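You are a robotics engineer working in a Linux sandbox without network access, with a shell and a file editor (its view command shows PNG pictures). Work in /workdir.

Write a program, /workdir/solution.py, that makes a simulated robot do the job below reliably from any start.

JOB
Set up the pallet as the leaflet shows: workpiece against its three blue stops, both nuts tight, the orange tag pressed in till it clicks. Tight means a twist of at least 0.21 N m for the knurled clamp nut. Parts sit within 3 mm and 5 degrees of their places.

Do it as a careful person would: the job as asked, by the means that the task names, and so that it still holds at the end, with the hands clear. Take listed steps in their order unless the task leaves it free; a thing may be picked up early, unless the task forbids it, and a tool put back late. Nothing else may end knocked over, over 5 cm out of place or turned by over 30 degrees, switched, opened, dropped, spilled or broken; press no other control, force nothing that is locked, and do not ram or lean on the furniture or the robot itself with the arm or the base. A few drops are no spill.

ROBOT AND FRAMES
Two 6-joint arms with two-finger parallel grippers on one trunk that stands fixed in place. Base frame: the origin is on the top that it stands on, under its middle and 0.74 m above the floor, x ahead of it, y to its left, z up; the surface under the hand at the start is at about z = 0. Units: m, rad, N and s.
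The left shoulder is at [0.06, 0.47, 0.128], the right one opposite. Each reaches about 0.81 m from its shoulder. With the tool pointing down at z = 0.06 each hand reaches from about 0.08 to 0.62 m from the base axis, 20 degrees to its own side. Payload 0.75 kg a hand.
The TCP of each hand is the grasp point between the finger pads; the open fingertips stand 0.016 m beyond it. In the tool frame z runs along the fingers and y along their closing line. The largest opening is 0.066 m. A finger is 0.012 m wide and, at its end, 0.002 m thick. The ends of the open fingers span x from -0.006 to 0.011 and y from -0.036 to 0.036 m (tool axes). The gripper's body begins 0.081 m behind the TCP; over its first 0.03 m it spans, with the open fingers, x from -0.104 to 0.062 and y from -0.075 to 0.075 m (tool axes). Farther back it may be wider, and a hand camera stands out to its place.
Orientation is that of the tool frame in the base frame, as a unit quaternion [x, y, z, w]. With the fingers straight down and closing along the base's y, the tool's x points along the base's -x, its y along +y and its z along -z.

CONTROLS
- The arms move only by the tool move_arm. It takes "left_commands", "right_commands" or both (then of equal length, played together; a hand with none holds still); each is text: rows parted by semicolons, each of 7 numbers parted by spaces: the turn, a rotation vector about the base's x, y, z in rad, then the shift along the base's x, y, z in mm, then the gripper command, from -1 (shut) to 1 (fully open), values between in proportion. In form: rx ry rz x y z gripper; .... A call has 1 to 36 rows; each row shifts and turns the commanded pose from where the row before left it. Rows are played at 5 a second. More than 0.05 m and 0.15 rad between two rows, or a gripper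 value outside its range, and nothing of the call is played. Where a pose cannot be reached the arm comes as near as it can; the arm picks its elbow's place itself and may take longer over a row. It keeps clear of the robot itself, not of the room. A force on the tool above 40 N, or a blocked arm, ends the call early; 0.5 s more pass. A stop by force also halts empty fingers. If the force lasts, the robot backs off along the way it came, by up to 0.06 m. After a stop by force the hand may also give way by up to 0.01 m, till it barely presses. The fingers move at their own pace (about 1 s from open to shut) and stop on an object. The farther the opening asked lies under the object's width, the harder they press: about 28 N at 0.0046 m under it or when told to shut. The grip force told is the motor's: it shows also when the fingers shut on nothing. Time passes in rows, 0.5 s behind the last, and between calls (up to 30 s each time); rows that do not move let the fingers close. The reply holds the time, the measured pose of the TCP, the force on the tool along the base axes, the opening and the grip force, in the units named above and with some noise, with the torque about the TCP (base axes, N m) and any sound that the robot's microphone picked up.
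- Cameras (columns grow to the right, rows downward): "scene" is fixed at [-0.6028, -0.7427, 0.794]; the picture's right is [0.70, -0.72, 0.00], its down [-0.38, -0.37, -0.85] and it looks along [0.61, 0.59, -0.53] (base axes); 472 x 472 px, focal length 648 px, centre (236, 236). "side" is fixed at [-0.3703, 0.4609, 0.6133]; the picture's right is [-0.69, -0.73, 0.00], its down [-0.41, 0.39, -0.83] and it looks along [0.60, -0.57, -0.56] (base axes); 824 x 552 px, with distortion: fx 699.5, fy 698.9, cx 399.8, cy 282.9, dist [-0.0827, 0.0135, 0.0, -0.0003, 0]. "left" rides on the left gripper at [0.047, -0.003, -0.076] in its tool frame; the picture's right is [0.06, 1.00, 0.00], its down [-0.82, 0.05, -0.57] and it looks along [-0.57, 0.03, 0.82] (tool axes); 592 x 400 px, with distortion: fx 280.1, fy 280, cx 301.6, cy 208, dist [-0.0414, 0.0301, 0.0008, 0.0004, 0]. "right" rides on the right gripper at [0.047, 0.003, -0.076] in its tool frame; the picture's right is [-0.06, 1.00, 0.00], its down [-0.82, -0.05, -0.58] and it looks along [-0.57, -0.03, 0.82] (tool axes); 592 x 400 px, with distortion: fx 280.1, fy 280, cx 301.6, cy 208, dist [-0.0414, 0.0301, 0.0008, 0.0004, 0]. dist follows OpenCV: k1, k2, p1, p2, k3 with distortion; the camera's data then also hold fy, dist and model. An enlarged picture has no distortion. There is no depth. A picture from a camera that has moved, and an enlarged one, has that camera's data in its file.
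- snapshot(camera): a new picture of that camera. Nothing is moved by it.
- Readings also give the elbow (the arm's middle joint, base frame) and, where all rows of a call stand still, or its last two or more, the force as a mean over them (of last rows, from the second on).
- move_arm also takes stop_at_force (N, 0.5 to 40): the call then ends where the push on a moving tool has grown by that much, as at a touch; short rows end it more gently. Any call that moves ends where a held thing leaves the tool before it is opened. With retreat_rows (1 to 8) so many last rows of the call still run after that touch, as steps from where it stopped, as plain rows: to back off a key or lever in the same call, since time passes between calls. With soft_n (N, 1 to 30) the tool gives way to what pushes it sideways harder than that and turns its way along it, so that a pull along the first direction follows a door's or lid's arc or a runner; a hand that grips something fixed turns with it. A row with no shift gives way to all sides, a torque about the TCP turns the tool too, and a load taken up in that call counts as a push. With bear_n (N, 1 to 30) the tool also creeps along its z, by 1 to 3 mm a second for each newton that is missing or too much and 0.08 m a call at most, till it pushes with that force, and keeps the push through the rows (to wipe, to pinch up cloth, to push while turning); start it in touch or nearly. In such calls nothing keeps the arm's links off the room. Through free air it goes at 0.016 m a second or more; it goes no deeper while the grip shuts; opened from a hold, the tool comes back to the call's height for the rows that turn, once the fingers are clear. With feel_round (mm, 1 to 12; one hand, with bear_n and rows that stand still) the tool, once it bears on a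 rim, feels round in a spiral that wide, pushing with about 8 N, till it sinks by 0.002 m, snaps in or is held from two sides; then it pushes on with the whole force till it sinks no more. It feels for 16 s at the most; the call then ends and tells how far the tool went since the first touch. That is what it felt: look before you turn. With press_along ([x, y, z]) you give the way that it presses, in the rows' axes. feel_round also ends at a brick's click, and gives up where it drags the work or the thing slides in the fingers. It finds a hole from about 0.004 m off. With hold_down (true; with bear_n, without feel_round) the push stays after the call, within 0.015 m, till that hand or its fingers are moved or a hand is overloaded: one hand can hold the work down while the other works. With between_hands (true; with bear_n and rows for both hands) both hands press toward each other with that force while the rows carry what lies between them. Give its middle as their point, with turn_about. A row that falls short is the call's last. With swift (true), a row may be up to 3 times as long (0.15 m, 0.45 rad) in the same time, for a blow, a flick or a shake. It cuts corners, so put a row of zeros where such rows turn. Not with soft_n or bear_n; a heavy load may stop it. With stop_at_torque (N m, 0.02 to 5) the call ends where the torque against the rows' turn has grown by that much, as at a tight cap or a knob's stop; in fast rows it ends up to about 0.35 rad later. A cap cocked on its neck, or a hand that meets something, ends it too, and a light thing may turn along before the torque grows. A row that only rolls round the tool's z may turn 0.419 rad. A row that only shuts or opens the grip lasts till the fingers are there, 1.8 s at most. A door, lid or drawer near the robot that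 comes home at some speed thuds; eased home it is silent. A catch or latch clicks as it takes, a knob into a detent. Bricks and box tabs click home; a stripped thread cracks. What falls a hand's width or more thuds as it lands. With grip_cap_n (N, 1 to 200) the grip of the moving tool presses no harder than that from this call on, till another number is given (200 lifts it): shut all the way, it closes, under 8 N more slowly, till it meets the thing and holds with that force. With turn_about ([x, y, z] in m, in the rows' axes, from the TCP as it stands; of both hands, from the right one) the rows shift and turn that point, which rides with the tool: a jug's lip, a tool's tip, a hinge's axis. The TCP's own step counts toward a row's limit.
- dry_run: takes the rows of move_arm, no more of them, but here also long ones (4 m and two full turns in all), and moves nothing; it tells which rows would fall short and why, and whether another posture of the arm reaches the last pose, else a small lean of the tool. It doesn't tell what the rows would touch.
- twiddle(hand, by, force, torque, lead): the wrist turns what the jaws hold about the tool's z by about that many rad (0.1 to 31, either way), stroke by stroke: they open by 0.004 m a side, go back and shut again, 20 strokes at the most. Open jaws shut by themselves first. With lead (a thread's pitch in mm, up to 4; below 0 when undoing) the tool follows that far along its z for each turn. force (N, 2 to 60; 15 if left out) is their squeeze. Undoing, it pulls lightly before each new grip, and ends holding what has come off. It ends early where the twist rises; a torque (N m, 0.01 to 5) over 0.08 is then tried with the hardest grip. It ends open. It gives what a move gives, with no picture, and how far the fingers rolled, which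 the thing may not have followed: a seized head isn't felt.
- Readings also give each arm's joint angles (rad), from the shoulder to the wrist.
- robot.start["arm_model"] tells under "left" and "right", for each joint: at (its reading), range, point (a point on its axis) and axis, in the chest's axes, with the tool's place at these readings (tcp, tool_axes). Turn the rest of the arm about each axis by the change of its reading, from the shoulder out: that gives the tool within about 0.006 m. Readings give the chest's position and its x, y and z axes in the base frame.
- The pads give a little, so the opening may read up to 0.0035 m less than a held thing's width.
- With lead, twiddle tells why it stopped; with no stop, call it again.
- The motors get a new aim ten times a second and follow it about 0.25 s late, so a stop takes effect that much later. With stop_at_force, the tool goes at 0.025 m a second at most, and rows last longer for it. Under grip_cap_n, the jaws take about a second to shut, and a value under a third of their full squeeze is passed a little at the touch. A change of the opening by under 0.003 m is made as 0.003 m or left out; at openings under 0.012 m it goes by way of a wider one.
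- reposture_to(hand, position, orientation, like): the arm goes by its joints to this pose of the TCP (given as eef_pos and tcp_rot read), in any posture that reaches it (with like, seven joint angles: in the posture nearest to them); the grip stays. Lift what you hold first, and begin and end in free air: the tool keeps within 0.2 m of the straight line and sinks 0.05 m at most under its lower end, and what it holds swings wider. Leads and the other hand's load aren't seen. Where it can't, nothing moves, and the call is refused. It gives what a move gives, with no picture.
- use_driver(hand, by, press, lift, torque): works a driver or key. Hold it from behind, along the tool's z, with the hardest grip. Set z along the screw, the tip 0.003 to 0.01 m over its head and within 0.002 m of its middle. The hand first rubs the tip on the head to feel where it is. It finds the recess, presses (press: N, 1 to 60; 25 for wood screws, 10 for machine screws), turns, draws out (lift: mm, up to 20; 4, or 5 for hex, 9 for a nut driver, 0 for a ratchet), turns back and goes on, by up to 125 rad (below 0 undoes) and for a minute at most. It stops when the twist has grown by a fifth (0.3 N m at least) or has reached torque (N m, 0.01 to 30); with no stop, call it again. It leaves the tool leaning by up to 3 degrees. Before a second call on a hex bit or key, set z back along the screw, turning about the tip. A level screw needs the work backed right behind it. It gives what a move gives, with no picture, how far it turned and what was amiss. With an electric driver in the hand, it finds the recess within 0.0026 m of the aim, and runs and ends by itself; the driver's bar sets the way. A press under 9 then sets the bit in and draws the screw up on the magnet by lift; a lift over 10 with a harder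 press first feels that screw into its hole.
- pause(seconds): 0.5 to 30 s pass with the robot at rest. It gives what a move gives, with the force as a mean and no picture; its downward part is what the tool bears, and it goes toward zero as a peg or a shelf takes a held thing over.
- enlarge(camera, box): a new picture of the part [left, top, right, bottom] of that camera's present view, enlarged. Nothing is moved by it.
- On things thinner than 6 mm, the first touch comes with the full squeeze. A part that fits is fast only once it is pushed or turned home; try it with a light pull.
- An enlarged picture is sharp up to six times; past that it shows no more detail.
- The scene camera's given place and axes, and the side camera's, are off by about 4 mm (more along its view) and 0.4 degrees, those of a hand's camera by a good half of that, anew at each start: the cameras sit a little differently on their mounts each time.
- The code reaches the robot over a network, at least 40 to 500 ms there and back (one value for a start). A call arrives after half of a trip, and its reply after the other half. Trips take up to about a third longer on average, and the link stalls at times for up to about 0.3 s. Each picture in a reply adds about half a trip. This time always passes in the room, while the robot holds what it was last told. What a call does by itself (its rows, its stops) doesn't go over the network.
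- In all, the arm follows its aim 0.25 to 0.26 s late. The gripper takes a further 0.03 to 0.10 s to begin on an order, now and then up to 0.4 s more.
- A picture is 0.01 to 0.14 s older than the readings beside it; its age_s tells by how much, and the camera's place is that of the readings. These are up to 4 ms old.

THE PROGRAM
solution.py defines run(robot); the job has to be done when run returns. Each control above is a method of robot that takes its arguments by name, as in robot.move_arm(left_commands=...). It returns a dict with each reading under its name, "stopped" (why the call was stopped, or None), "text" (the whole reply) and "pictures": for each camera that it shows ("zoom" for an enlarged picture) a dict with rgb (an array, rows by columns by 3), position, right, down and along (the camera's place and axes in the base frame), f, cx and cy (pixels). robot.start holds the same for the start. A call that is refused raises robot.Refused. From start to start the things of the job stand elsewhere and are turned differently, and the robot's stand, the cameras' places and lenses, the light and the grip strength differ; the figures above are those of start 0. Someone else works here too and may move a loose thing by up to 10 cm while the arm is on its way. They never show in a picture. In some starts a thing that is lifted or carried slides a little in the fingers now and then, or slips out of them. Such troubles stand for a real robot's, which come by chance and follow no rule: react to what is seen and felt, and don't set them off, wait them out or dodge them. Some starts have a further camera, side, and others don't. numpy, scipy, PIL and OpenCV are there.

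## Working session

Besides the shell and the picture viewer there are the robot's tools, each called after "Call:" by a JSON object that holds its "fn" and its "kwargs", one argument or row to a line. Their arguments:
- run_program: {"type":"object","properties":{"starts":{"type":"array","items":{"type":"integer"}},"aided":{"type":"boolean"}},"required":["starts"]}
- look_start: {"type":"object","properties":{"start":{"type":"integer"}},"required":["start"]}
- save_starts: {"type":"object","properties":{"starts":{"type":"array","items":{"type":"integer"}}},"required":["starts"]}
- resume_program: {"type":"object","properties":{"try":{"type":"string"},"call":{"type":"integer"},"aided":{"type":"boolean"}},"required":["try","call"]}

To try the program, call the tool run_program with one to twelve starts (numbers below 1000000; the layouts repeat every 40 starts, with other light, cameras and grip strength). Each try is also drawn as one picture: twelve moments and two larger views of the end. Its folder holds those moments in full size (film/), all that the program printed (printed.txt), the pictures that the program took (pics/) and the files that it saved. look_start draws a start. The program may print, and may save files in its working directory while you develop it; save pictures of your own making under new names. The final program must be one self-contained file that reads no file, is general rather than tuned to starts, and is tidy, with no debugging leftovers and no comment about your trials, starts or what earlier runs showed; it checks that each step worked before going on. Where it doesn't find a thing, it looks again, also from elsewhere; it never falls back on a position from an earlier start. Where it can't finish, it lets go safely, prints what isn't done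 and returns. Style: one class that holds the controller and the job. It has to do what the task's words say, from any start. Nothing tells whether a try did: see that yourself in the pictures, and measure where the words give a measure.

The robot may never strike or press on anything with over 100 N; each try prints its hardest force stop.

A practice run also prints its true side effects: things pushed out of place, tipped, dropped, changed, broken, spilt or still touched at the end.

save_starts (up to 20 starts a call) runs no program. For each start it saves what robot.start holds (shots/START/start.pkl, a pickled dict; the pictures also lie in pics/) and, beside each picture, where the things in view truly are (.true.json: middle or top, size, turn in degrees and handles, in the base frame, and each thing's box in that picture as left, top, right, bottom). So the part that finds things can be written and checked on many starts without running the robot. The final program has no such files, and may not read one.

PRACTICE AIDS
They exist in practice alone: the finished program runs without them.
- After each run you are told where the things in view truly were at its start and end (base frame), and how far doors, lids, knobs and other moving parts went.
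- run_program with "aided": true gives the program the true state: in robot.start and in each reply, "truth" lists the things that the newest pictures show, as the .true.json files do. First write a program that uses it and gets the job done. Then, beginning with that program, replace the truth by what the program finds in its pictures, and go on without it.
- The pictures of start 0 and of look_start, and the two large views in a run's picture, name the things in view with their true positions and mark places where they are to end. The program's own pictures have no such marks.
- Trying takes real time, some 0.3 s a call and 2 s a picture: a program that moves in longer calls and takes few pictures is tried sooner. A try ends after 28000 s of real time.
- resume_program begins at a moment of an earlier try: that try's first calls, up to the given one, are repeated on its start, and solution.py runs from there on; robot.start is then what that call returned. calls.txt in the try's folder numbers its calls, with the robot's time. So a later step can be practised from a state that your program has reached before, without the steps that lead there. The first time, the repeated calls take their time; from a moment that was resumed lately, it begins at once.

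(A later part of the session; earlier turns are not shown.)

View /tmp/ends_050.png

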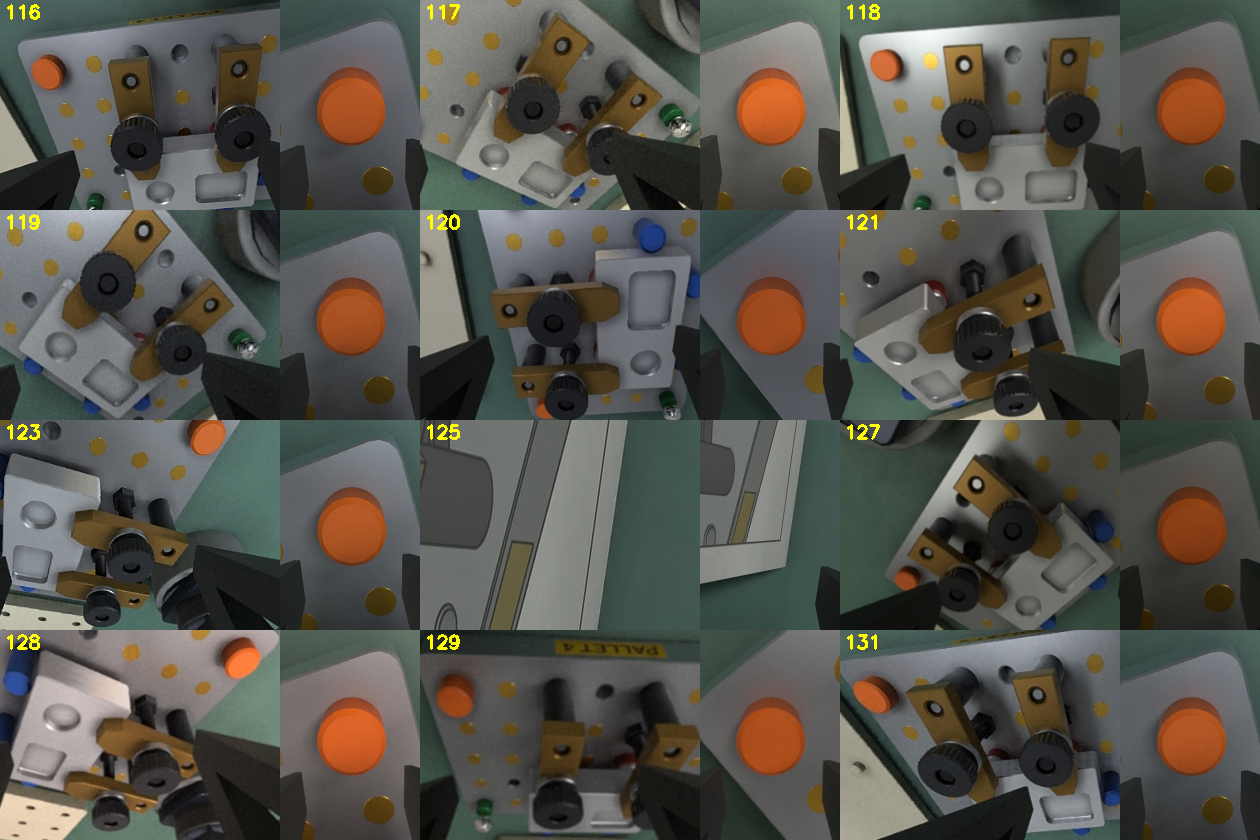

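```bash
cd /workdir; cat src/m9_steps.py
```

```text
    # ------------------------------------------------------------ choosing grasps

    def rate(self, arm, tools, widths, *touched, spare=0.0):
        """What each tool pose costs for its lean and its lack of room; infinite if it can't be,
        or if the arm has less leeway than is to be spared."""
        tilt, cost = angle_between(tools[:, :3, 2], -Z), np.full(len(tools), np.inf)
        widths = np.broadcast_to(widths, len(tools))
        for width in np.unique(widths):
            index = np.nonzero((widths == width) & (tilt < 52 * DEG)
                               & (abs(tools[:, 2, 1]) < 0.35))[0]
            hand = gripping_hand(width)
            as_read = forward(arm.plain, joints_for(arm.links, tools[index]))
            room = np.minimum(self.free_room(arm, tools[index], hand, self.things(*touched), 12.0),
                              clearance(hand, as_read, self.body) - 4)
            index, room = index[room > 0.7], room[room > 0.7]
            ease = np.min([self.ease(arm, poses) for poses in (
                tools[index], raised(tools[index], 45), backed(tools[index], 45))], axis=0)
            cost[index] = np.where(ease < spare, np.inf, 0.06 / (abs(ease) + 0.02) + 5 / room + (
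                tilt[index] / (25 * DEG)) ** 2 + 10 * abs(tools[index, 2, 1]))
        sight = carry(inverse(self.pallet.pose) @ tools, SIGHT_LINE)
        cost += 2.5 * (distance_to(self.pallet.model.pieces[1:], sight).min(axis=1) < 6)
        return cost + sum(20 * resembles(barred, tools, 15 * DEG, 45) for barred in arm.barred)

    def rate_places(self, arm, step, tools, widths, part, spare=0.0):
        """The same for tool poses in the pallet's frame with which a part is set in its place. The
        camera should have the pallet before it."""
        offsets = [step.drop * Z] + [BESIDE_STOPS] * (step.name == "workpiece")
        off_pallet = distance_to(self.pallet.model.pieces[:1], carry(tools, 40 * X) * [1, 1, 0])
        costs = [self.rate(arm, self.pallet.pose @ shift(offset) @ tools, widths, part, spare=spare)
                 for offset in offsets]
        return np.mean(costs, axis=0) + np.maximum(off_pallet, 0) / 20

    def whim(self, step, count):
        """Chance costs, so that a step that has failed is not tried the same way again."""
        return self.dice.uniform(0, 0.01 + min(step.tries, 3), count)

    def placing_costs(self, arm, part, step):
        """For each grasp, what it costs to put the part in its place with it. A grasp that won't
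        do is charged for a further handover, the more the less it points along the part."""
        grasps = part.model.grasps
        least = np.full(len(grasps.kinds), np.inf)
        np.minimum.at(least, grasps.kinds, self.rate_places(
            arm, step, step.place @ grasps.poses, grasps.widths, part, spare=0.1))
        detour = DETOUR_COST + 2 * angle_between(grasps.poses[:, :3, 2], -Z)
        return grasps.costs + np.minimum(least[grasps.kinds], detour)

    def meeting(self, giver, grasps):
        """The cost and the pose of a part at which two hands can both have their grasps on it."""
        frames = pose(Rotation.from_quat(self.dice.normal(size=(6000, 4))).as_matrix(),
                      self.dice.uniform(*MEETING_ROOM, (6000, 3)))
        ease, arms = np.full(len(frames), 0.5), (giver, self.other(giver))
        for arm, grasp in zip(arms, grasps):
            for back in (0, 60):
                ease = np.minimum(ease, self.ease(arm, frames @ backed(grasp, back)))
                frames, ease = frames[ease > 0.08], ease[ease > 0.08]
        if not len(frames):
            return np.inf, None
        joints = [joints_for(arm.links, frames @ grasp) for arm, grasp in zip(arms, grasps)]
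        links = [link_points(arm.links, angles) for arm, angles in zip(arms, joints)]
        cost = 0.2 / ease + (frames[:, 2, 3] - 120) / 100 + abs(np.array(joints)[..., 3]).sum(0) / 3
        apart = norm(links[0][:, None] - links[1][:, :, None], axis=-1).min(axis=(1, 2))
        cost[apart < 130] = np.inf
        hand, things = hand_shape(FULL_GAP), self.things(giver.held)
        for k in np.argsort(cost)[:20]:
            room = [self.free_room(arm, backed(frames[k] @ grasp, [0, 60]), hand, things, 30.0)
                    for arm, grasp in zip(arms, grasps)]
            if np.min(room) > 25:
                return cost[k], frames[k]
        return np.inf, None

    def takeover(self, giver, model, grasp, width, costs):
        """The best way for the other hand to take a part that is held with this grasp."""
        grasps, best = model.grasps, Record(cost=np.inf)
        index = np.nonzero(angle_between(grasps.poses[:, :3, 2], grasp[:3, 2]) > 55 * DEG)[0]
        index = index[np.argsort(costs[index], kind="stable")[:600]]
        room = np.zeros(len(index))
        for own in np.unique(grasps.widths):
            alike = grasps.widths[index] == own
            room[alike] = room_between(grasps.poses[index[alike]], own, grasp, width)
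        index, totals = index[room > 2], (costs[index] + 12 / (room + 1e-6))[room > 2]
        hand = Record(model=hand_shape(round(width)), pose=grasp)
        totals += [6 * hidden(carry(backed(tool, 20), LENS_PLACE), model.points, [hand]).mean()
                   for tool in grasps.poses[index]]
        for k in np.argsort(totals)[:8]:
            if totals[k] + 1 < best.cost:
                cost, frame = self.meeting(giver, (grasp, grasps.poses[index[k]]))
                if totals[k] + cost < best.cost:
                    best = Record(cost=totals[k] + cost, meeting=frame,
                                  grasp=grasps.poses[index[k]], width=grasps.widths[index[k]])
        return best

    def choose_grasp(self, parts, step):
        """The part, arm and grasp that lead to the place most easily, by a handover if need be."""
        model, options = parts[0].model, []
        placing = {arm.name: self.placing_costs(arm, parts[0], step) for arm in self.arms}
        for part in parts:
            for arm in self.arms:
                taking = self.rate(arm, part.pose @ model.grasps.poses, model.grasps.widths, part)
                taking += self.whim(step, len(taking))
                order = np.argsort(taking)
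                for k in order[np.unique(model.grasps.kinds[order], return_index=True)[1]]:
                    options.append(Record(
                        part=part, arm=arm, grasp=model.grasps.poses[k],
                        width=model.grasps.widths[k], cost=taking[k] + placing[arm.name][k],
                        taking=taking[k] + model.grasps.costs[k] + HANDOVER_COST))
        best = min(options, key=lambda option: option.cost)
        for option in sorted(options, key=lambda option: option.taking)[:10]:
            costs = placing[self.other(option.arm).name]
            if option.taking + costs.min() + 2 < best.cost:
                option.cost = option.taking + self.takeover(option.arm, model, option.grasp,
                                                            option.width, costs).cost
                best = min(best, option, key=lambda option: option.cost)
        if np.isfinite(best.cost):
            return best
        for nudged_aside in ([], self.loose_parts()):
            for part in parts:
                if makeshift := self.pinch(part, nudged_aside):
                    return makeshift
        self.lose(parts[0])
        self.clutter.append(parts[0])
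        raise Mishap(f"no way to take what looks like a {model.name}")

    def pinch(self, part, nudged_aside):
        """A grasp at whatever angle, good enough to lift a part out of a tight spot, or None."""
        yaw, lean, aside, depth = self.dice.uniform((-np.pi, -0.6, -1, 1.5), (np.pi, 0.6, 1, 6),
                                                    (2500, 4)).T
        model, axis = part.model, X if part.model.flat else Z
        aside *= max(np.ptp(model.points @ axis) / 2 - 5, 0)
        tools = tool_pose(carry(part.pose, model.centre + np.outer(aside, axis)), yaw, lean)
        tools = tools @ shift(np.outer(depth, Z) - FINGERTIP)
        too_low = lowest(model, part.pose) + 1.5 - lowest(hand_shape(20), tools)
        tools = raised(tools, np.maximum(too_low, 0))
        points = self.dice.permutation(model.edges.points)[:900]
        x, y, z = np.moveaxis(carry(inverse(tools) @ part.pose, points) - FINGERTIP, -1, 0)
        between = np.array([abs(x - 1) < 7 - 0.3 * z, abs(x - 1) < 2]) & (z < 0)
        low, high = np.where(between, y, 99).min(axis=2), np.where(between, y, -99).max(axis=2)
        (spans, cores), tools = high - low, tools @ along(Y, (low + high)[0] / 2)
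        widths = np.clip(2 * np.round(spans / 2), 8, 60)
        costs = np.array([self.rate(arm, tools, widths, part, *nudged_aside) for arm in self.arms])
        costs += np.where((cores > 8) & (spans < 61),
                          abs(aside) / 5 + 12 / depth + spans - cores, np.inf)
        if np.isinf(costs.min()):
            return None
        arm, k = np.unravel_index(costs.argmin(), costs.shape)
        return Record(part=part, arm=self.arms[arm], grasp=inverse(part.pose) @ tools[k],
                      width=widths[k], cost=np.inf)

    def placement(self, arm, step):
        """The cost of the best way to set the held part in its place, and the part's pose then."""
        places = step.place @ about(Z, np.arange(0, 360, 360 if arm.held.model.flat else 10) * DEG)
        tools = raised(places, 1.5) @ inverse(arm.hold)
        costs = self.rate_places(arm, step, tools, arm.width, arm.held)
        best = np.argmin(costs + self.whim(step, len(costs)))
        return costs[best], places[best]

    def stance(self, tools, width, part):
        """The arm that is best at one of these tool poses, and that pose."""
        costs = np.array([self.rate(arm, tools, width, part) for arm in self.arms])
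        if np.isinf(costs.min()):
            raise Mishap(f"no way to reach the {part.model.name}")
        arm, index = np.unravel_index(costs.argmin(), costs.shape)
        self.park(self.other(self.arms[arm]))
        return self.arms[arm], tools[index]

    # ------------------------------------------------------------ taking

    def opening(self, arm, tool, width, part):
        """An opening that shares the room round the part between both sides of the fingers."""
        things = self.surroundings(arm, part)
        room = self.free_room(arm, tool[None], gripping_hand(width), things, 12.0)[0]
        return min(width + 7 + np.clip(2 * room - 4, 0, 9), FULL_GAP)

    def grip(self, arm, part, grasp, width, give=5):
        """Brings the open fingers round the part, looking on the way, and shuts them on it."""
        giver = self.other(arm) if self.other(arm).held is part else None
        if giver:
            spread = stiffness([0.05, 0.05, 1e-3, 4, 4, 4], part.pose)
        else:
            spread = stiffness([1e-3, 1e-3, 0.1, 3, 3, 0.3])
        spread += unspun(part)
        opening = self.opening(arm, part.pose @ grasp, width, part)
        self.set_grip(arm, opening)
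        self.travel(arm, backed(part.pose @ grasp, 55 if giver else 45))
        for back in (20, 0):
            view = self.look(arm, carry(part.pose, part.model.points))
            fits = self.refit(arm, part, spread, view)
            if giver and not fits:
                part.pose = seek(part.model, part.pose, np.repeat([0.05, 6], 3), [view],
                                 [view.labels])
                fits = self.refit(arm, part, spread, view)
            if not fits:
                if not giver:
                    self.lose(part)
                raise Mishap(f"the {part.model.name} is not where it was")
            if giver:
                giver.hold = inverse(giver.tool) @ part.pose
            self.glide(arm, backed(part.pose @ grasp, back))
        self.settle(arm, part.pose @ grasp, 0.8)
        self.set_grip(arm, 0)
        LOG('grip', arm.name, part.model.name, width, arm.gap, opening)
        if not max(width - give, 5) < arm.gap < width + 2:
            self.set_grip(arm, opening)
            part.sure = False
            raise Mishap(f"the {part.model.name} is not in the grip")
        arm.held, arm.hold, arm.width = part, inverse(arm.tool) @ part.pose, width
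        arm.hold[1, 3] -= carry(arm.hold @ grasp, FINGERTIP)[1]

    def weigh_hold(self, arm, guess, view=None):
        """How well a hold near the guess fits the picture, or 0 if none does; and that hold."""
        part, arm.hold, arm.held.pose = arm.held, guess, arm.tool @ guess
        spread = stiffness([0.01, 0.02, 0.01, 0.5, 0.5, 0.5], arm.tool) + unspun(part)
        return self.refit(arm, part, spread, view) * part.support, inverse(arm.tool) @ part.pose

    def see_hold(self, arm):
        """Sees how the part sits in the fingers, and tells whether that could be made out. It is
        taken to have swung only if that fits clearly better."""
        part, hold, pivot = arm.held, arm.hold, shift(FINGERTIP - 5 * Z)
        if arm.gap < 5:
            self.lose(part)
            raise Mishap(f"the {part.model.name} has slipped out")
        view = self.look(arm, carry(part.pose, part.model.points))
        angles = sorted(np.arange(-90, 91, 10) * DEG, key=abs)
        swings = pivot @ about(Y, angles) @ inverse(pivot) @ hold
        fits = [self.weigh_hold(arm, guess, view) for guess in swings[:5]]
        if max(support for support, _ in fits) < 0.6:
            view = self.look(arm)
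            found = seek(part.model, arm.tool @ swings, np.repeat([0.03, 4], 3), [view],
                         [view.labels])
            fits.append(self.weigh_hold(arm, inverse(arm.tool) @ found))
        support, best = max(fits, key=lambda fit: fit[0] and fit[0] + 0.12 * (fit is fits[0]))
        arm.hold = best if support else hold
        part.pose = arm.tool @ arm.hold
        LOG('hold', arm.hold[:3, 3], arm.hold[:3, 2], np.array([fit[0] for fit in fits]))
        return support > 0

    def check_hold(self, arm):
        if not self.see_hold(arm):
            raise Mishap(f"the {arm.held.model.name} is not to be made out in the fingers")

    def let_go(self, arm):
        """Opens the fingers, undoes any spring of the arm, and backs out."""
        part, arm.held, tool = arm.held, None, arm.tool
        self.set_grip(arm, self.opening(arm, tool, arm.width, part))
        self.settle(arm, tool, 1.5)
        self.glide(arm, backed(arm.tool, 35), trust=0.5)

    def fetch(self, step):
        """Picks up a part for the step, one that is astray on the pallet first, and tells the
        arm that has it; or None if such a part is in its place already."""
        for _ in range(6):
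            parts = self.find(step.name)
            astray = [part for part in parts if rests_on(part, self.pallet)]
            for part in astray:
                if part.sure and sits_right(step, inverse(self.pallet.pose) @ part.pose):
                    step.part = part
                    return None
            unsure = [Record(part=part) for part in astray if not part.sure]
< truncated lines 259-294 >
...t(hand_shape(round(arm.gap)), low) - 1,
                                 lowest(part.model, low @ arm.hold) + 2)
        spots = self.dice.uniform((20, -380, -np.pi), (340, 380, np.pi), (1200, 3))
        tools = pose((about(Z, spots[:, 2]) @ low)[:, :3, :3], at_height(spots[:, :2], height))
        room = np.min([clearance(hand, tools, things, 45.0), 150 * self.ease(arm, tools),
                       clearance(part.model, tools @ arm.hold, things, 45.0),
                       150 * self.ease(arm, raised(tools, 50))], axis=0)
        tool = tools[room.argmax()]
        LOG('putdown', tool[:3, 3], room.max())
        self.park(self.other(arm))
        self.travel(arm, raised(tool, 45))
        with suppress(Mishap):
            self.glide(arm, tool, pace=0.2, trust=0, stop_at_force=12)
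        self.let_go(arm)
        self.look_closely(carry(tool, FINGERTIP), part)

    # ------------------------------------------------------------ fitting

    def hover(self, arm, place, rim, offset=np.zeros(3)):
        """Brings the held part to just above the rim; tells the tool's pose at the part's place."""
        lead_in = -rim * Z * (rim == 12)
        for height in (7, 3):
            seat = carry(self.pallet_as_seen(arm) @ place, lead_in)
            goal = shift(seat + offset - carry(arm.held.pose, lead_in)) @ arm.tool
            self.settle(arm, raised(goal, rim + height), height / 6)
        return goal

    def bring(self, arm, place, rim):
        """Carries the held part high over its place, looks, and brings it down upright."""
        self.park(self.other(arm))
        self.travel(arm, raised(self.pallet.pose @ place @ inverse(arm.hold),
                                max(rim + 35, STUD_TOP + 15 - place[2, 3])))
        self.check_hold(arm)
        goal = self.pallet_as_seen(arm) @ place @ inverse(arm.hold)
        if norm(step_between(arm.tool, goal)[:3]) > 8 * DEG:
            raise Mishap(f"the {arm.held.model.name} has swung in the fingers")
        self.travel(arm, raised(goal, rim + 14))

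    def probe(self, arm, touch):
        """Pushes down lightly from the touch for as long as it gives, and once harder if the part
        sticks after it has begun to go in. Tells how deep that went."""
        aim, force = -1.0, 7
        for _ in range(5):
            before = arm.tool[2, 3]
            self.bear(arm, raised(touch, aim), -force * Z)
            depth, stuck = (touch - arm.tool)[2, 3], before - arm.tool[2, 3] < 1.2
            LOG('peck', arm.held.model.name, (arm.tool - touch)[:3, 3], self.reply[arm.name + "_ft_force"])
            if depth > 5.5 or stuck and (depth < 2.5 or force > 7):
                break
            aim, force = -depth - 0.5, force + 5 * stuck
        return depth

    def insert(self, arm, step, place):
        """Gets the held part into its hole or onto its stud, trying a little aside if it balks."""
        self.bring(arm, place, step.rim)
        for aside in ((0, 0), (0, 0), (1, 0), (-1, 0), (0, 1), (0, -1)):
            goal = self.hover(arm, place, step.rim, arm.tool[:3, :2] @ aside * [1, 1, 0])
            if self.probe(arm, raised(goal, step.rim)) > min(5.5, step.rim - step.drop - 2):
                self.glide(arm, raised(goal, step.drop), pace=0.2, trust=0)
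                self.weigh_hold(arm, arm.hold)
                LOG('down', (arm.tool - goal)[:3, 3], angle_between(arm.held.pose[:3, 2], Z) / DEG, self.reply[arm.name + "_ft_force"])
                part = arm.held
                if (max(part.support, part.agreement) > 0.3 and part.pose[2, 2] > np.cos(12 * DEG)
                        and (part.pose - self.pallet.pose @ place)[2, 3] < step.rim - 3):
                    return
                break
            self.glide(arm, raised(goal, step.rim + 8), trust=0.5)
            self.check_hold(arm)
            if arm.held.pose[2, 2] < np.cos(4 * DEG):
                break
        raise Mishap(f"the {step.name} won't go in")

    def lay_in(self, arm, place):
        """Lowers the workpiece beside its stops, pushes it against them and sets it on the pads."""
        beside, push = shift(BESIDE_STOPS) @ place, self.pallet.pose[:3, :3] @ [-2.5, 3, 0]
        self.bring(arm, beside, 18)
        goal = shift(-self.pallet.pose[:3, :3] @ BESIDE_STOPS) @ self.hover(arm, beside, 0)
        for height, force in ((1.5, push), (-1, push - 3 * Z)):
            self.bear(arm, raised(goal, height), force)
            LOG('lay', (arm.tool - goal)[:3, 3] @ self.pallet.pose[:3, :3], self.reply[arm.name + "_ft_force"])
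        self.bear(arm, arm.tool, -3 * Z)
        LOG('lay', (arm.tool - goal)[:3, 3] @ self.pallet.pose[:3, :3], self.reply[arm.name + "_ft_force"])

    def inspect(self, arm, part, step, above=0.0):
        """The pose, in the pallet's frame, of a part that should be so far above its place."""
        pallet = self.pallet_as_seen(arm)
        part.pose = raised(pallet @ step.place, above)
        sliding, sinking = [1e-3, 1e-3, 0.05, 2, 2, 0.3], [0.01, 0.01, 1e-3, 0.1, 0.1, 3]
        if not self.refit(arm, part, stiffness(sliding if part.model.flat else sinking, part.pose)):
            self.lose(part)
            raise Mishap(f"the {step.name} is not in its place")
        found = inverse(pallet) @ part.pose
        part.pose = self.pallet.pose @ found
        LOG('misfit', step.name, step_between(step.place, found) * [57, 57, 57, 1, 1, 1])
        return found

    def height_of(self, step):
        return (step.part.pose - self.pallet.pose @ step.place)[2, 3]

    def fit_part(self, step):
        arm = next((arm for arm in self.arms if arm.held), None) or self.fetch(step)
        if arm is None:
            return
        for _ in range(3):
            cost, place = self.placement(arm, step)
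            if cost < 7:
                break
            way = self.takeover(arm, arm.held.model, inverse(arm.hold), arm.width,
                                self.placing_costs(self.other(arm), arm.held, step))
            if cost <= way.cost + HANDOVER_COST:
                break
            arm = self.hand_over(arm, way)
            cost = np.inf
        if np.isinf(cost):
            self.put_down(arm)
            raise Mishap(f"no way to fit the {step.name} as it was held")
        part = arm.held
        LOG('placing', arm.name, round(cost, 1), (self.pallet.pose @ place @ inverse(arm.hold))[:3, :3:2].T)
        self.clicked = False
        if step.name == "workpiece":
            self.lay_in(arm, place)
        else:
            self.insert(arm, step, place)
        self.let_go(arm)
        if not sits_right(step, self.inspect(arm, part, step, step.proud)):
            part.sure = step.name == "workpiece"
            raise Mishap(f"the {step.name} does not sit right")
        step.part = part

    def swing_room(self, arm, part):
        """Tool poses over the nut, from the start to the end of the longest stroke there is
        room for."""
        joints = np.tile(joints_for(arm.links, tool_pose(carry(part.pose, 22 * Z), 0)), (29, 1))
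        joints[:, 5] = np.linspace(-2.7, 2.7, 29) * arm.plain.mirror
        tools, hand = forward(arm.links, joints), hand_shape(40)
        free = np.min([self.free_room(arm, raised(tools, -lower), hand, self.things(part), 5.0)
                       for lower in (0, (part.pose[2, 3] - PALLET_TOP) - 55)], axis=0) > 3
        free &= clearance(hand, tools, self.body + [self.leaflet]) > 12
        breaks = np.nonzero(np.diff(np.nonzero(free)[0]) > 1)[0] + 1
        return max(np.split(tools[free], breaks), key=len)

    def tighten(self, step):
        """Runs the nut down its stud stroke by stroke, till it takes the full torque."""
        part = step.part
        arm, tools = max(((arm, self.swing_room(arm, part)) for arm in self.arms[::-1]),
                         key=lambda way: len(way[1]))
        if len(tools) < 6:
            raise Mishap("no room to turn the nut")
        stroke = (len(tools) - 1) * 5.4 / 28
        LOG('stroke', arm.name, stroke)
        self.park(self.other(arm))
        arm.grip = 40
        self.travel(arm, raised(tools[0], 20))
        twists = [LEAST_TWIST * step.done]
        while len(twists) < 80 / stroke:
            self.inspect(arm, part, step, self.height_of(step))
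            over = pose(tools[0, :3, :3], carry(part.pose, 22 * Z))
            if angle_between(arm.tool[:3, 2], -Z) > 1.5 * DEG or arm.tool[2, 3] > over[2, 3] + 5:
                self.glide(arm, over)
            self.settle(arm, over, 1.0)
            start = arm.joints[5]
            twists.append(self.turn_nut(arm, stroke, snug=twists[-1] > 0.18))
            self.set_grip(arm, 40)
            turned_by = (arm.joints[5] - start) * arm.plain.mirror
            sunk = min(THREAD_LEAD * turned_by, max(self.height_of(step), 0))
            part.pose = raised(part.pose, -sunk)
            if twists[-1] > AMPLE_TWIST or sorted(twists)[-2] > LEAST_TWIST:
                self.glide(arm, backed(arm.tool, 30), trust=0.5)
                if self.inspect(arm, part, step, self.height_of(step))[2, 3] < step.place[2, 3] + 2:
                    return
                raise Mishap("the nut binds before it is down")
            self.settle(arm, over, 2.0)
            self.roll(arm, -turned_by)
        raise Mishap("the nut won't come tight")

    def turn_nut(self, arm, stroke, snug):
        """One stroke: swift while the nut runs free, then in small steps till the twist is ample
        or the fingers slide off. Tells the greatest twist."""
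        self.set_grip(arm, 0)
        if arm.gap < 20:
            raise Mishap("the nut is not in the grip")
        start, end, most = arm.tool, arm.joints[5] * arm.plain.mirror + stroke, 0.0
        if not snug:
            self.send(arm, [raised(arm.command, -THREAD_LEAD * stroke)])
            try:
                self.roll(arm, stroke, stop_at_torque=0.15)
            except Mishap:
                LOG('snug', self.reply['stopped'])
                if "torque" not in str(self.reply["stopped"]):
                    raise
        for _ in range(14):
            if (most > AMPLE_TWIST or arm.joints[5] * arm.plain.mirror > end - 0.08
                    or norm((arm.tool - start)[:2, 3]) > 8):
                break
            self.roll(arm, 0.1)
            most = max(most, -np.dot(self.reply[arm.name + "_ft_torque"], arm.reading[:3, 2]))
            LOG('twist', round(-np.dot(self.reply[arm.name + "_ft_torque"], arm.reading[:3, 2]), 2), arm.joints[5].round(3), (arm.tool - start)[:3, 3], self.reply[arm.name + "_ft_force"], round(arm.gap, 1))
        return most

    def press_home(self, step):
        """Pushes on the tag with shut fingers, harder and harder, till it clicks."""
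        part = step.part
        yaw, lean = grid(np.arange(0, 360, 15), (-20, -10, 0, 10, 20)).T * DEG
        tips = shift([-3.5, 0, -FINGERTIP[2]])
        arm, tool = self.stance(tool_pose(carry(part.pose, 14 * Z), yaw, lean) @ tips, 16, part)
        arm.grip = 23
        self.travel(arm, raised(tool, 30))
        self.inspect(arm, part, step, self.height_of(step))
        touch = pose(tool[:3, :3], carry(part.pose, 14 * Z)) @ tips
        self.set_grip(arm, 0)
        self.glide(arm, raised(touch, 8))
        self.settle(arm, raised(touch, 3), 1.0)
        for force in (16, 22, 28, 34):
            self.bear(arm, touch, -force * Z)
            LOG('press', force, (arm.tool - touch)[:3, 3], self.reply[arm.name + "_ft_force"], extra(self.reply))
            if self.clicked:
                break
        self.glide(arm, raised(touch, 30), trust=0.5)
        self.set_grip(arm, 23)
        if self.inspect(arm, part, step)[2, 3] > 4.5 or not self.clicked:
            raise Mishap("the tag won't click home")

    # ------------------------------------------------------------ the job

    def recover(self, step):
        """Gets the hands back into free air. A part is put down if it is unclear how it is held,
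        or if the step fails time after time; then its place gets a fresh look."""
        self.read(self.robot.pause(seconds=1))
        for arm in sorted(self.arms, key=lambda arm: bool(arm.held)):
            if not arm.held and arm.grip < arm.gap - 3:
                self.set_grip(arm, min(arm.gap + 8, FULL_GAP))
            goal = raised(arm.tool, 45) if arm.held else backed(arm.tool, 45)
            hand, things = hand_shape(round(arm.gap)), self.surroundings(arm, arm.held)
            near = min(clearance(hand, arm.tool, things, 30.0)[0], lowest(hand, arm.tool) - 30) < 30
            if near and self.ease(arm, goal) > -0.1 and clearance(hand, goal, things)[0] > 0:
                self.glide(arm, goal)
            if not arm.held:
                self.park(arm)
            elif not self.see_hold(arm) or step.tries % 3 == 0:
                self.put_down(arm)
                self.look_closely((self.pallet.pose @ step.place)[:3, 3], None)

    def carry_out(self, step):
        """One step. The first nut is tried again after the second, which may have eased it.
        Before the pads get covered, and at the end, all on the pallet is checked."""
        if not self.parts:
            self.survey()
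        if step.part is None:
            self.fit_part(step)
        if step.name == "nut":
            for nut in [other for other in self.steps[::-1] if other.name == "nut" and other.part]:
                self.tighten(nut)
        if step.name == "tag":
            self.press_home(step)
        step.done = True
        following = self.next_step()
        if following is None or following.name == "workpiece":
            self.search(self.pallet.pose[:3, 3], 70)

    def next_step(self):
        return next((step for step in self.steps if not step.done), None)

    def attempt(self, action, *arguments):
        """Tells whether the action ran to its end, and prints why not."""
        try:
            action(*arguments)
        except Exception as trouble:
            print(f"{action.__name__.replace('_', ' ')}: {trouble}")
            LOG('trouble', action.__name__, trouble, '' if type(trouble) is Mishap else traceback.format_exc()[-600:])
            return False
        return True

    def work(self):
        """Does the steps in their order, each till it has worked or its tries are used up."""
        while (step := self.next_step()) and step.tries < TRIES_PER_STEP:
            if not self.attempt(self.carry_out, step):
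                step.tries += 1
                MARK(self, 'mishap')
                self.attempt(self.recover, step)
            MARK(self, 'done ' + step.name if step.done else 'recovered')
        for arm in self.arms:
            for _ in range(3):
                if arm.held:
                    self.attempt(self.put_down, arm)
            self.attempt(self.park, arm)
        undone = [step.name for step in self.steps if not step.done]
        print("Not done: " + ", ".join(undone) if undone else "The pallet is set up.")
```

```bash
cd /workdir && cat src/m6_find.py; sed -n 255,300p src/m9_steps.py
```

```text
# ---------------------------------------------------------------- finding things

BENCH = np.array([[-120, -450], [450, 450]])


def heart(thing):
    return carry(thing.pose, thing.model.heart)


def unspun(part):
    """What keeps a fit from spinning a round part about its axis."""
    return stiffness([9, 9, 9 if part.model.flat else 1e-3, 99, 99, 99], part.pose)


def colour_cloud(colour, views, labels, heights, things=()):
    """Points in free space that some view shows in this colour."""
    dice, points = np.random.default_rng(0), []
    for view, picture in zip(views, labels):
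        pixels = np.argwhere(picture == colour)[:, ::-1]
        pixels = pixels[dice.permutation(len(pixels))[:2500]]
        eye, rays = view.pose[:3, 3], rays_through(view, pixels)
        depth = (dice.uniform(*heights, len(rays)) - eye[2]) / np.minimum(rays[:, 2], -1e-3)
        points.append((eye + rays * depth[:, None])[depth < 450])
    points = np.vstack(points)
    points = points[np.all((points[:, :2] > BENCH[0]) & (points[:, :2] < BENCH[1]), axis=1)]
    for thing in things:
        margin = 20 if thing.model.name == "leaflet" and colour == METAL else 3
        gaps = distance_to(thing.model.pieces, carry(inverse(thing.pose), points))
        points = points[gaps > margin]
    return points


def votes_for(colour, points, views, labels):
    """How many views speak for this colour at each point; none if there is no clear majority."""
    found = np.array([labels_at(view, picture, points) for view, picture in zip(views, labels)])
    votes = EVIDENCE[colour, found].sum(axis=0)
    return votes * (votes > 0.2 * np.sum(found != HIDDEN, axis=0))


def views_on(point, views, things, count=7):
    """The numbers of the views that show the point largest."""
    sizes = [view.focal / norm(point - view.pose[:3, 3])
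             * (labels_at(view, view.labels, point) != HIDDEN) for view in views]
    return [k for k in np.argsort(sizes)[::-1]
            if sizes[k] > 0.55 and not hidden(views[k].pose[:3, 3], point[None], things)[0]][:count]


def find_board(model, views, guesses, reach):
    """A tray or the easel, level and near one of the guesses."""
    board = Record(model=model, pose=seek(model, guesses, np.array([0, 0, 0.2, reach, reach, 0]),
                                          views, [view.labels for view in views], 10, 100))
    fit(views, [board], [(board, board.pose, stiffness([1e-4, 1e-4, 0.02, 3, 3, 0.01]))])
    return board


def find_leaflet(views):
    guesses = shift(grid([320, 360], np.arange(-150, 151, 50), [0]))
    leaflet = find_board(leaflet_shape(), views, guesses, 20)
    return leaflet if agreement(leaflet, views, [view.labels for view in views]) > 0 else None


def find_tray(model, side, views):
    labels = [view.labels for view in views]
    points = colour_cloud(CREAM, views, labels, [model.height] * 2)
    points = points[(points[:, 1] * side > 60) & (points[:, 0] < 350)]
    points = points[votes_for(CREAM, points, views, labels) >= 2]
    if len(points) < 100:
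        return None
    middle = np.percentile(points, [10, 90], axis=0).mean(axis=0)
    return find_board(model, views, shift(middle) @ about(Z, np.arange(0, 180, 20) * DEG), 15)


def unexplained(view, things):
    """The view's labels, with what the things account for shown as hidden or as bare background.
    Parts that lie on the flat ones still show."""
    labels = view.labels.copy()
    for thing in things:
        model, pieces = thing.model, thing.model.pieces
        if model.name in ("pallet", "leaflet", "workpiece", "strap"):
            own = view.labels == model.colour
            labels[covered(view, thing.pose, pieces, 0.006) & own] = HIDDEN if model.flat else BARE
            marks = [face for face in model.marks if face.colour != TABLE]
            pieces = marks if model.flat else pieces[1:] + marks
        if not model.name.endswith("tray"):
            labels[covered(view, thing.pose, pieces, 0.006)] = HIDDEN
    return labels


def examine(model, guesses, spread, views, labels, others):
    """The part that fits the views best near the guesses: upright, upside down, lying or aslant."""
    first, found = seek(model, guesses, spread, views, labels), []
    upright = swung(first @ shift(model.heart), Z) @ shift(-model.heart)
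    cases = [(upright, 0, 0.1), (upright @ model.reverse, 0, 0.1 * model.flat), (first, 1, 0.0)]
    if abs(first[2, 2]) < np.cos(10 * DEG):
        cases += [(first @ model.reverse, 1, 0.0)]
    if abs(first[2, 2]) < np.cos(45 * DEG) and not model.flat:
        lying = swung(first @ shift(model.heart), first[:3, 2] * [1, 1, 0]) @ shift(-model.heart)
        cases += [(lying, 0, 0.05), (lying @ model.reverse, 0, 0.05)]
    for guess, aslant, bonus in cases:
        free = np.array([aslant, aslant, 1, 1, 1, 1])
        part = Record(model=model,
                      pose=seek(model, guess, spread * free / 3, views, labels, 4, 100))
        fit(views, [part], [(part, part.pose, stiffness(free * np.repeat([0.1, 2], 3) + 1e-3))],
            others, (5, 3, 2))
        part.score = match(model, part.pose[None], views, labels)[0][0]
        part.agreement = agreement(part, views, labels)
        part.merit = (part.support + part.agreement + bonus) * has_room(part, others)
        found.append(part)
    return max(found, key=lambda part: part.merit)


def has_room(part, things):
    """Whether the part could be where it seems to be. Shanks and studs may share room with it."""
    for thing in things:
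        if thing.model.name in ("pallet", "pin tray"):
            gap = distance_to(thing.model.pieces[:1], carry(inverse(thing.pose), heart(part))) - 4
        else:
            gap = clearance(part.model, part.pose, [thing])[0]
        if gap < -5:
            return False
    return lowest(part.model, part.pose) > -5


def find_parts(models, views, known, top, support):
    """Loose parts of the given shapes, each of which is listed as often as it is missing. They
    are sought up to the height of top, and must have this much support."""
    labels, parts = [unexplained(view, known) for view in views], []
    for colour in (BROWN, BLUE, RED, GREEN, ORANGE, BLACK, METAL):
        missing = [model for model in models if model.colour == colour]
        points = colour_cloud(colour, views, labels, (2, top), known) if missing else []
        spare = 8
        while missing and len(points) and spare > 0:
            votes = votes_for(colour, points, views, labels)
            near = norm(points - points[votes.argmax()], axis=1) < 14
            if votes.max() < 1.5:
                break
            place, points = points[near & (votes > 0.7 * votes.max())].mean(axis=0), points[~near]
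            index, found = views_on(place, views, known), []
            for model in {model.name: model for model in missing if len(index) > 1}.values():
                spread = np.repeat([0.2, model.radius / 5], 3)
                part = examine(model, shift(place) @ model.rests, spread, [views[k] for k in index],
                               [labels[k] for k in index], known + parts)
                if part.agreement > 0 and part.support > support and part.merit > 0.8:
                    found.append(part)
            spare -= 0.2 if len(index) < 2 else not found
            if found:
                parts.append(max(found, key=lambda part: part.score * part.support))
                del missing[[model.name for model in missing].index(parts[-1].model.name)]
                for view, picture in zip(views, labels):
                    picture[covered(view, parts[-1].pose, parts[-1].model.pieces, 0.006)] = HIDDEN
    return parts


def traced(part, views, things):
    """Moves a part that its colour doesn't set off onto the edges near it, and tells whether
    they show it to be there."""
    firmness = stiffness([0.05] * 3 + [4] * 3)
    fit(views, [part], [(part, part.pose, firmness)], things, (8, 5, 3, 2, 2))
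    return part.support > 0.5 and part.shown > 40 and has_room(part, things)


def find_fallen(model, pallet, views, things):
    """A metal part that lies on the pallet, or None. The washer is sought lying flat."""
    if model.name == "workpiece":
        spins, heights, spread = (-0.5, 0, 0.5), (14, 26), (0.2, 0.2, 0.2, 8, 8, 6)
    else:
        spins, heights, spread = (0,), (0, 38), (0, 0, 0, 7, 7, 0)
    spots = shift(grid(np.arange(-100, 101, 20), np.arange(-70, 71, 20), heights))
    guesses = pallet.pose @ spots[:, None] @ about(Z, np.array(spins))
    part = Record(model=model, pose=seek_rim(model, guesses, np.array(spread), views), sure=False)
    found = traced(part, views, things)
    LOG('fallen', model.name, found, heart(part), part.pose[:3, 2], round(part.support, 2), round(part.shown))
    return part if found and part.support > 0.68 and part.shown > 100 else None


def rests_on(part, board):
    under = carry(inverse(board.pose), heart(part)) * [1, 1, 0] - 5 * Z
    return distance_to(board.model.pieces[:1], under) < 0


def rested(part, boards):
    """The part's pose, set to the height at which it rests: on the bench, on a board, with its
    shank in a hole of it or on one of its pegs."""
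    if part.model.name == "washer" and part.pose[2, 2] < 0:
        part.pose = part.pose @ part.model.reverse
    levels, low = [0.0], lowest(part.model, part.pose)
    for board in boards:
        if rests_on(part, board):
            levels += [board.model.height + offset for offset in (0, -12, 8)]
    miss = min((level - low for level in levels), key=abs)
    return raised(part.pose, miss * (abs(miss) < 3.5))
                if part.sure and sits_right(step, inverse(self.pallet.pose) @ part.pose):
                    step.part = part
                    return None
            unsure = [Record(part=part) for part in astray if not part.sure]
            choice = unsure[0] if unsure else self.choose_grasp(astray or parts, step)
            if not choice.part.sure:
                self.look_closely(heart(choice.part), choice.part)
                continue
            LOG('choice', choice.arm.name, round(choice.cost, 1), choice.grasp[:3, 2:].T, (choice.part.pose @ choice.grasp)[:3, 2:].T)
            arm, makeshift = choice.arm, np.isinf(choice.cost)
            self.park(self.other(arm))
            self.grip(arm, choice.part, choice.grasp, choice.width, 40 if makeshift else 5)
            self.glide(arm, raised(arm.tool, 40), trust=0.5)
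            if not makeshift:
                self.check_hold(arm)
                return arm
            self.put_down(arm)
        raise Mishap(f"can't get hold of a {step.name}")

    def hand_over(self, giver, way):
        part, taker = giver.held, self.other(giver)
        LOG('handover', round(way.cost, 1), way.meeting[:3, 3], way.grasp[:3, 2:].T)
        self.park(taker)
        self.travel(giver, way.meeting @ inverse(giver.hold))
        self.check_hold(giver)
        self.grip(taker, part, way.grasp, way.width)
        self.let_go(giver)
        self.park(giver)
        self.check_hold(taker)
        return taker

    def put_down(self, arm):
        """Sets what the hand holds down on a free spot of the bench, and sees how it lies. A flat
        part is turned halfway to level, so that it topples if it stood on its edge."""
        part, hand, things = arm.held, hand_shape(FULL_GAP), self.things(arm.held)
        low = arm.tool if arm.tool[2, 2] < -np.cos(40 * DEG) else swung(arm.tool, -Z)
        if part.model.flat:
            held = low @ arm.hold
            low = straight(held, swung(held, np.copysign(Z, held[2, 2])), 3)[1] @ inverse(arm.hold)
        height = low[2, 3] - min(lowest(hand_shape(round(arm.gap)), low) - 1,
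                                 lowest(part.model, low @ arm.hold) + 2)
        spots = self.dice.uniform((20, -380, -np.pi), (340, 380, np.pi), (1200, 3))
        tools = pose((about(Z, spots[:, 2]) @ low)[:, :3, :3], at_height(spots[:, :2], height))
        room = np.min([clearance(hand, tools, things, 45.0), 150 * self.ease(arm, tools),
                       clearance(part.model, tools @ arm.hold, things, 45.0),
                       150 * self.ease(arm, raised(tools, 50))], axis=0)
```

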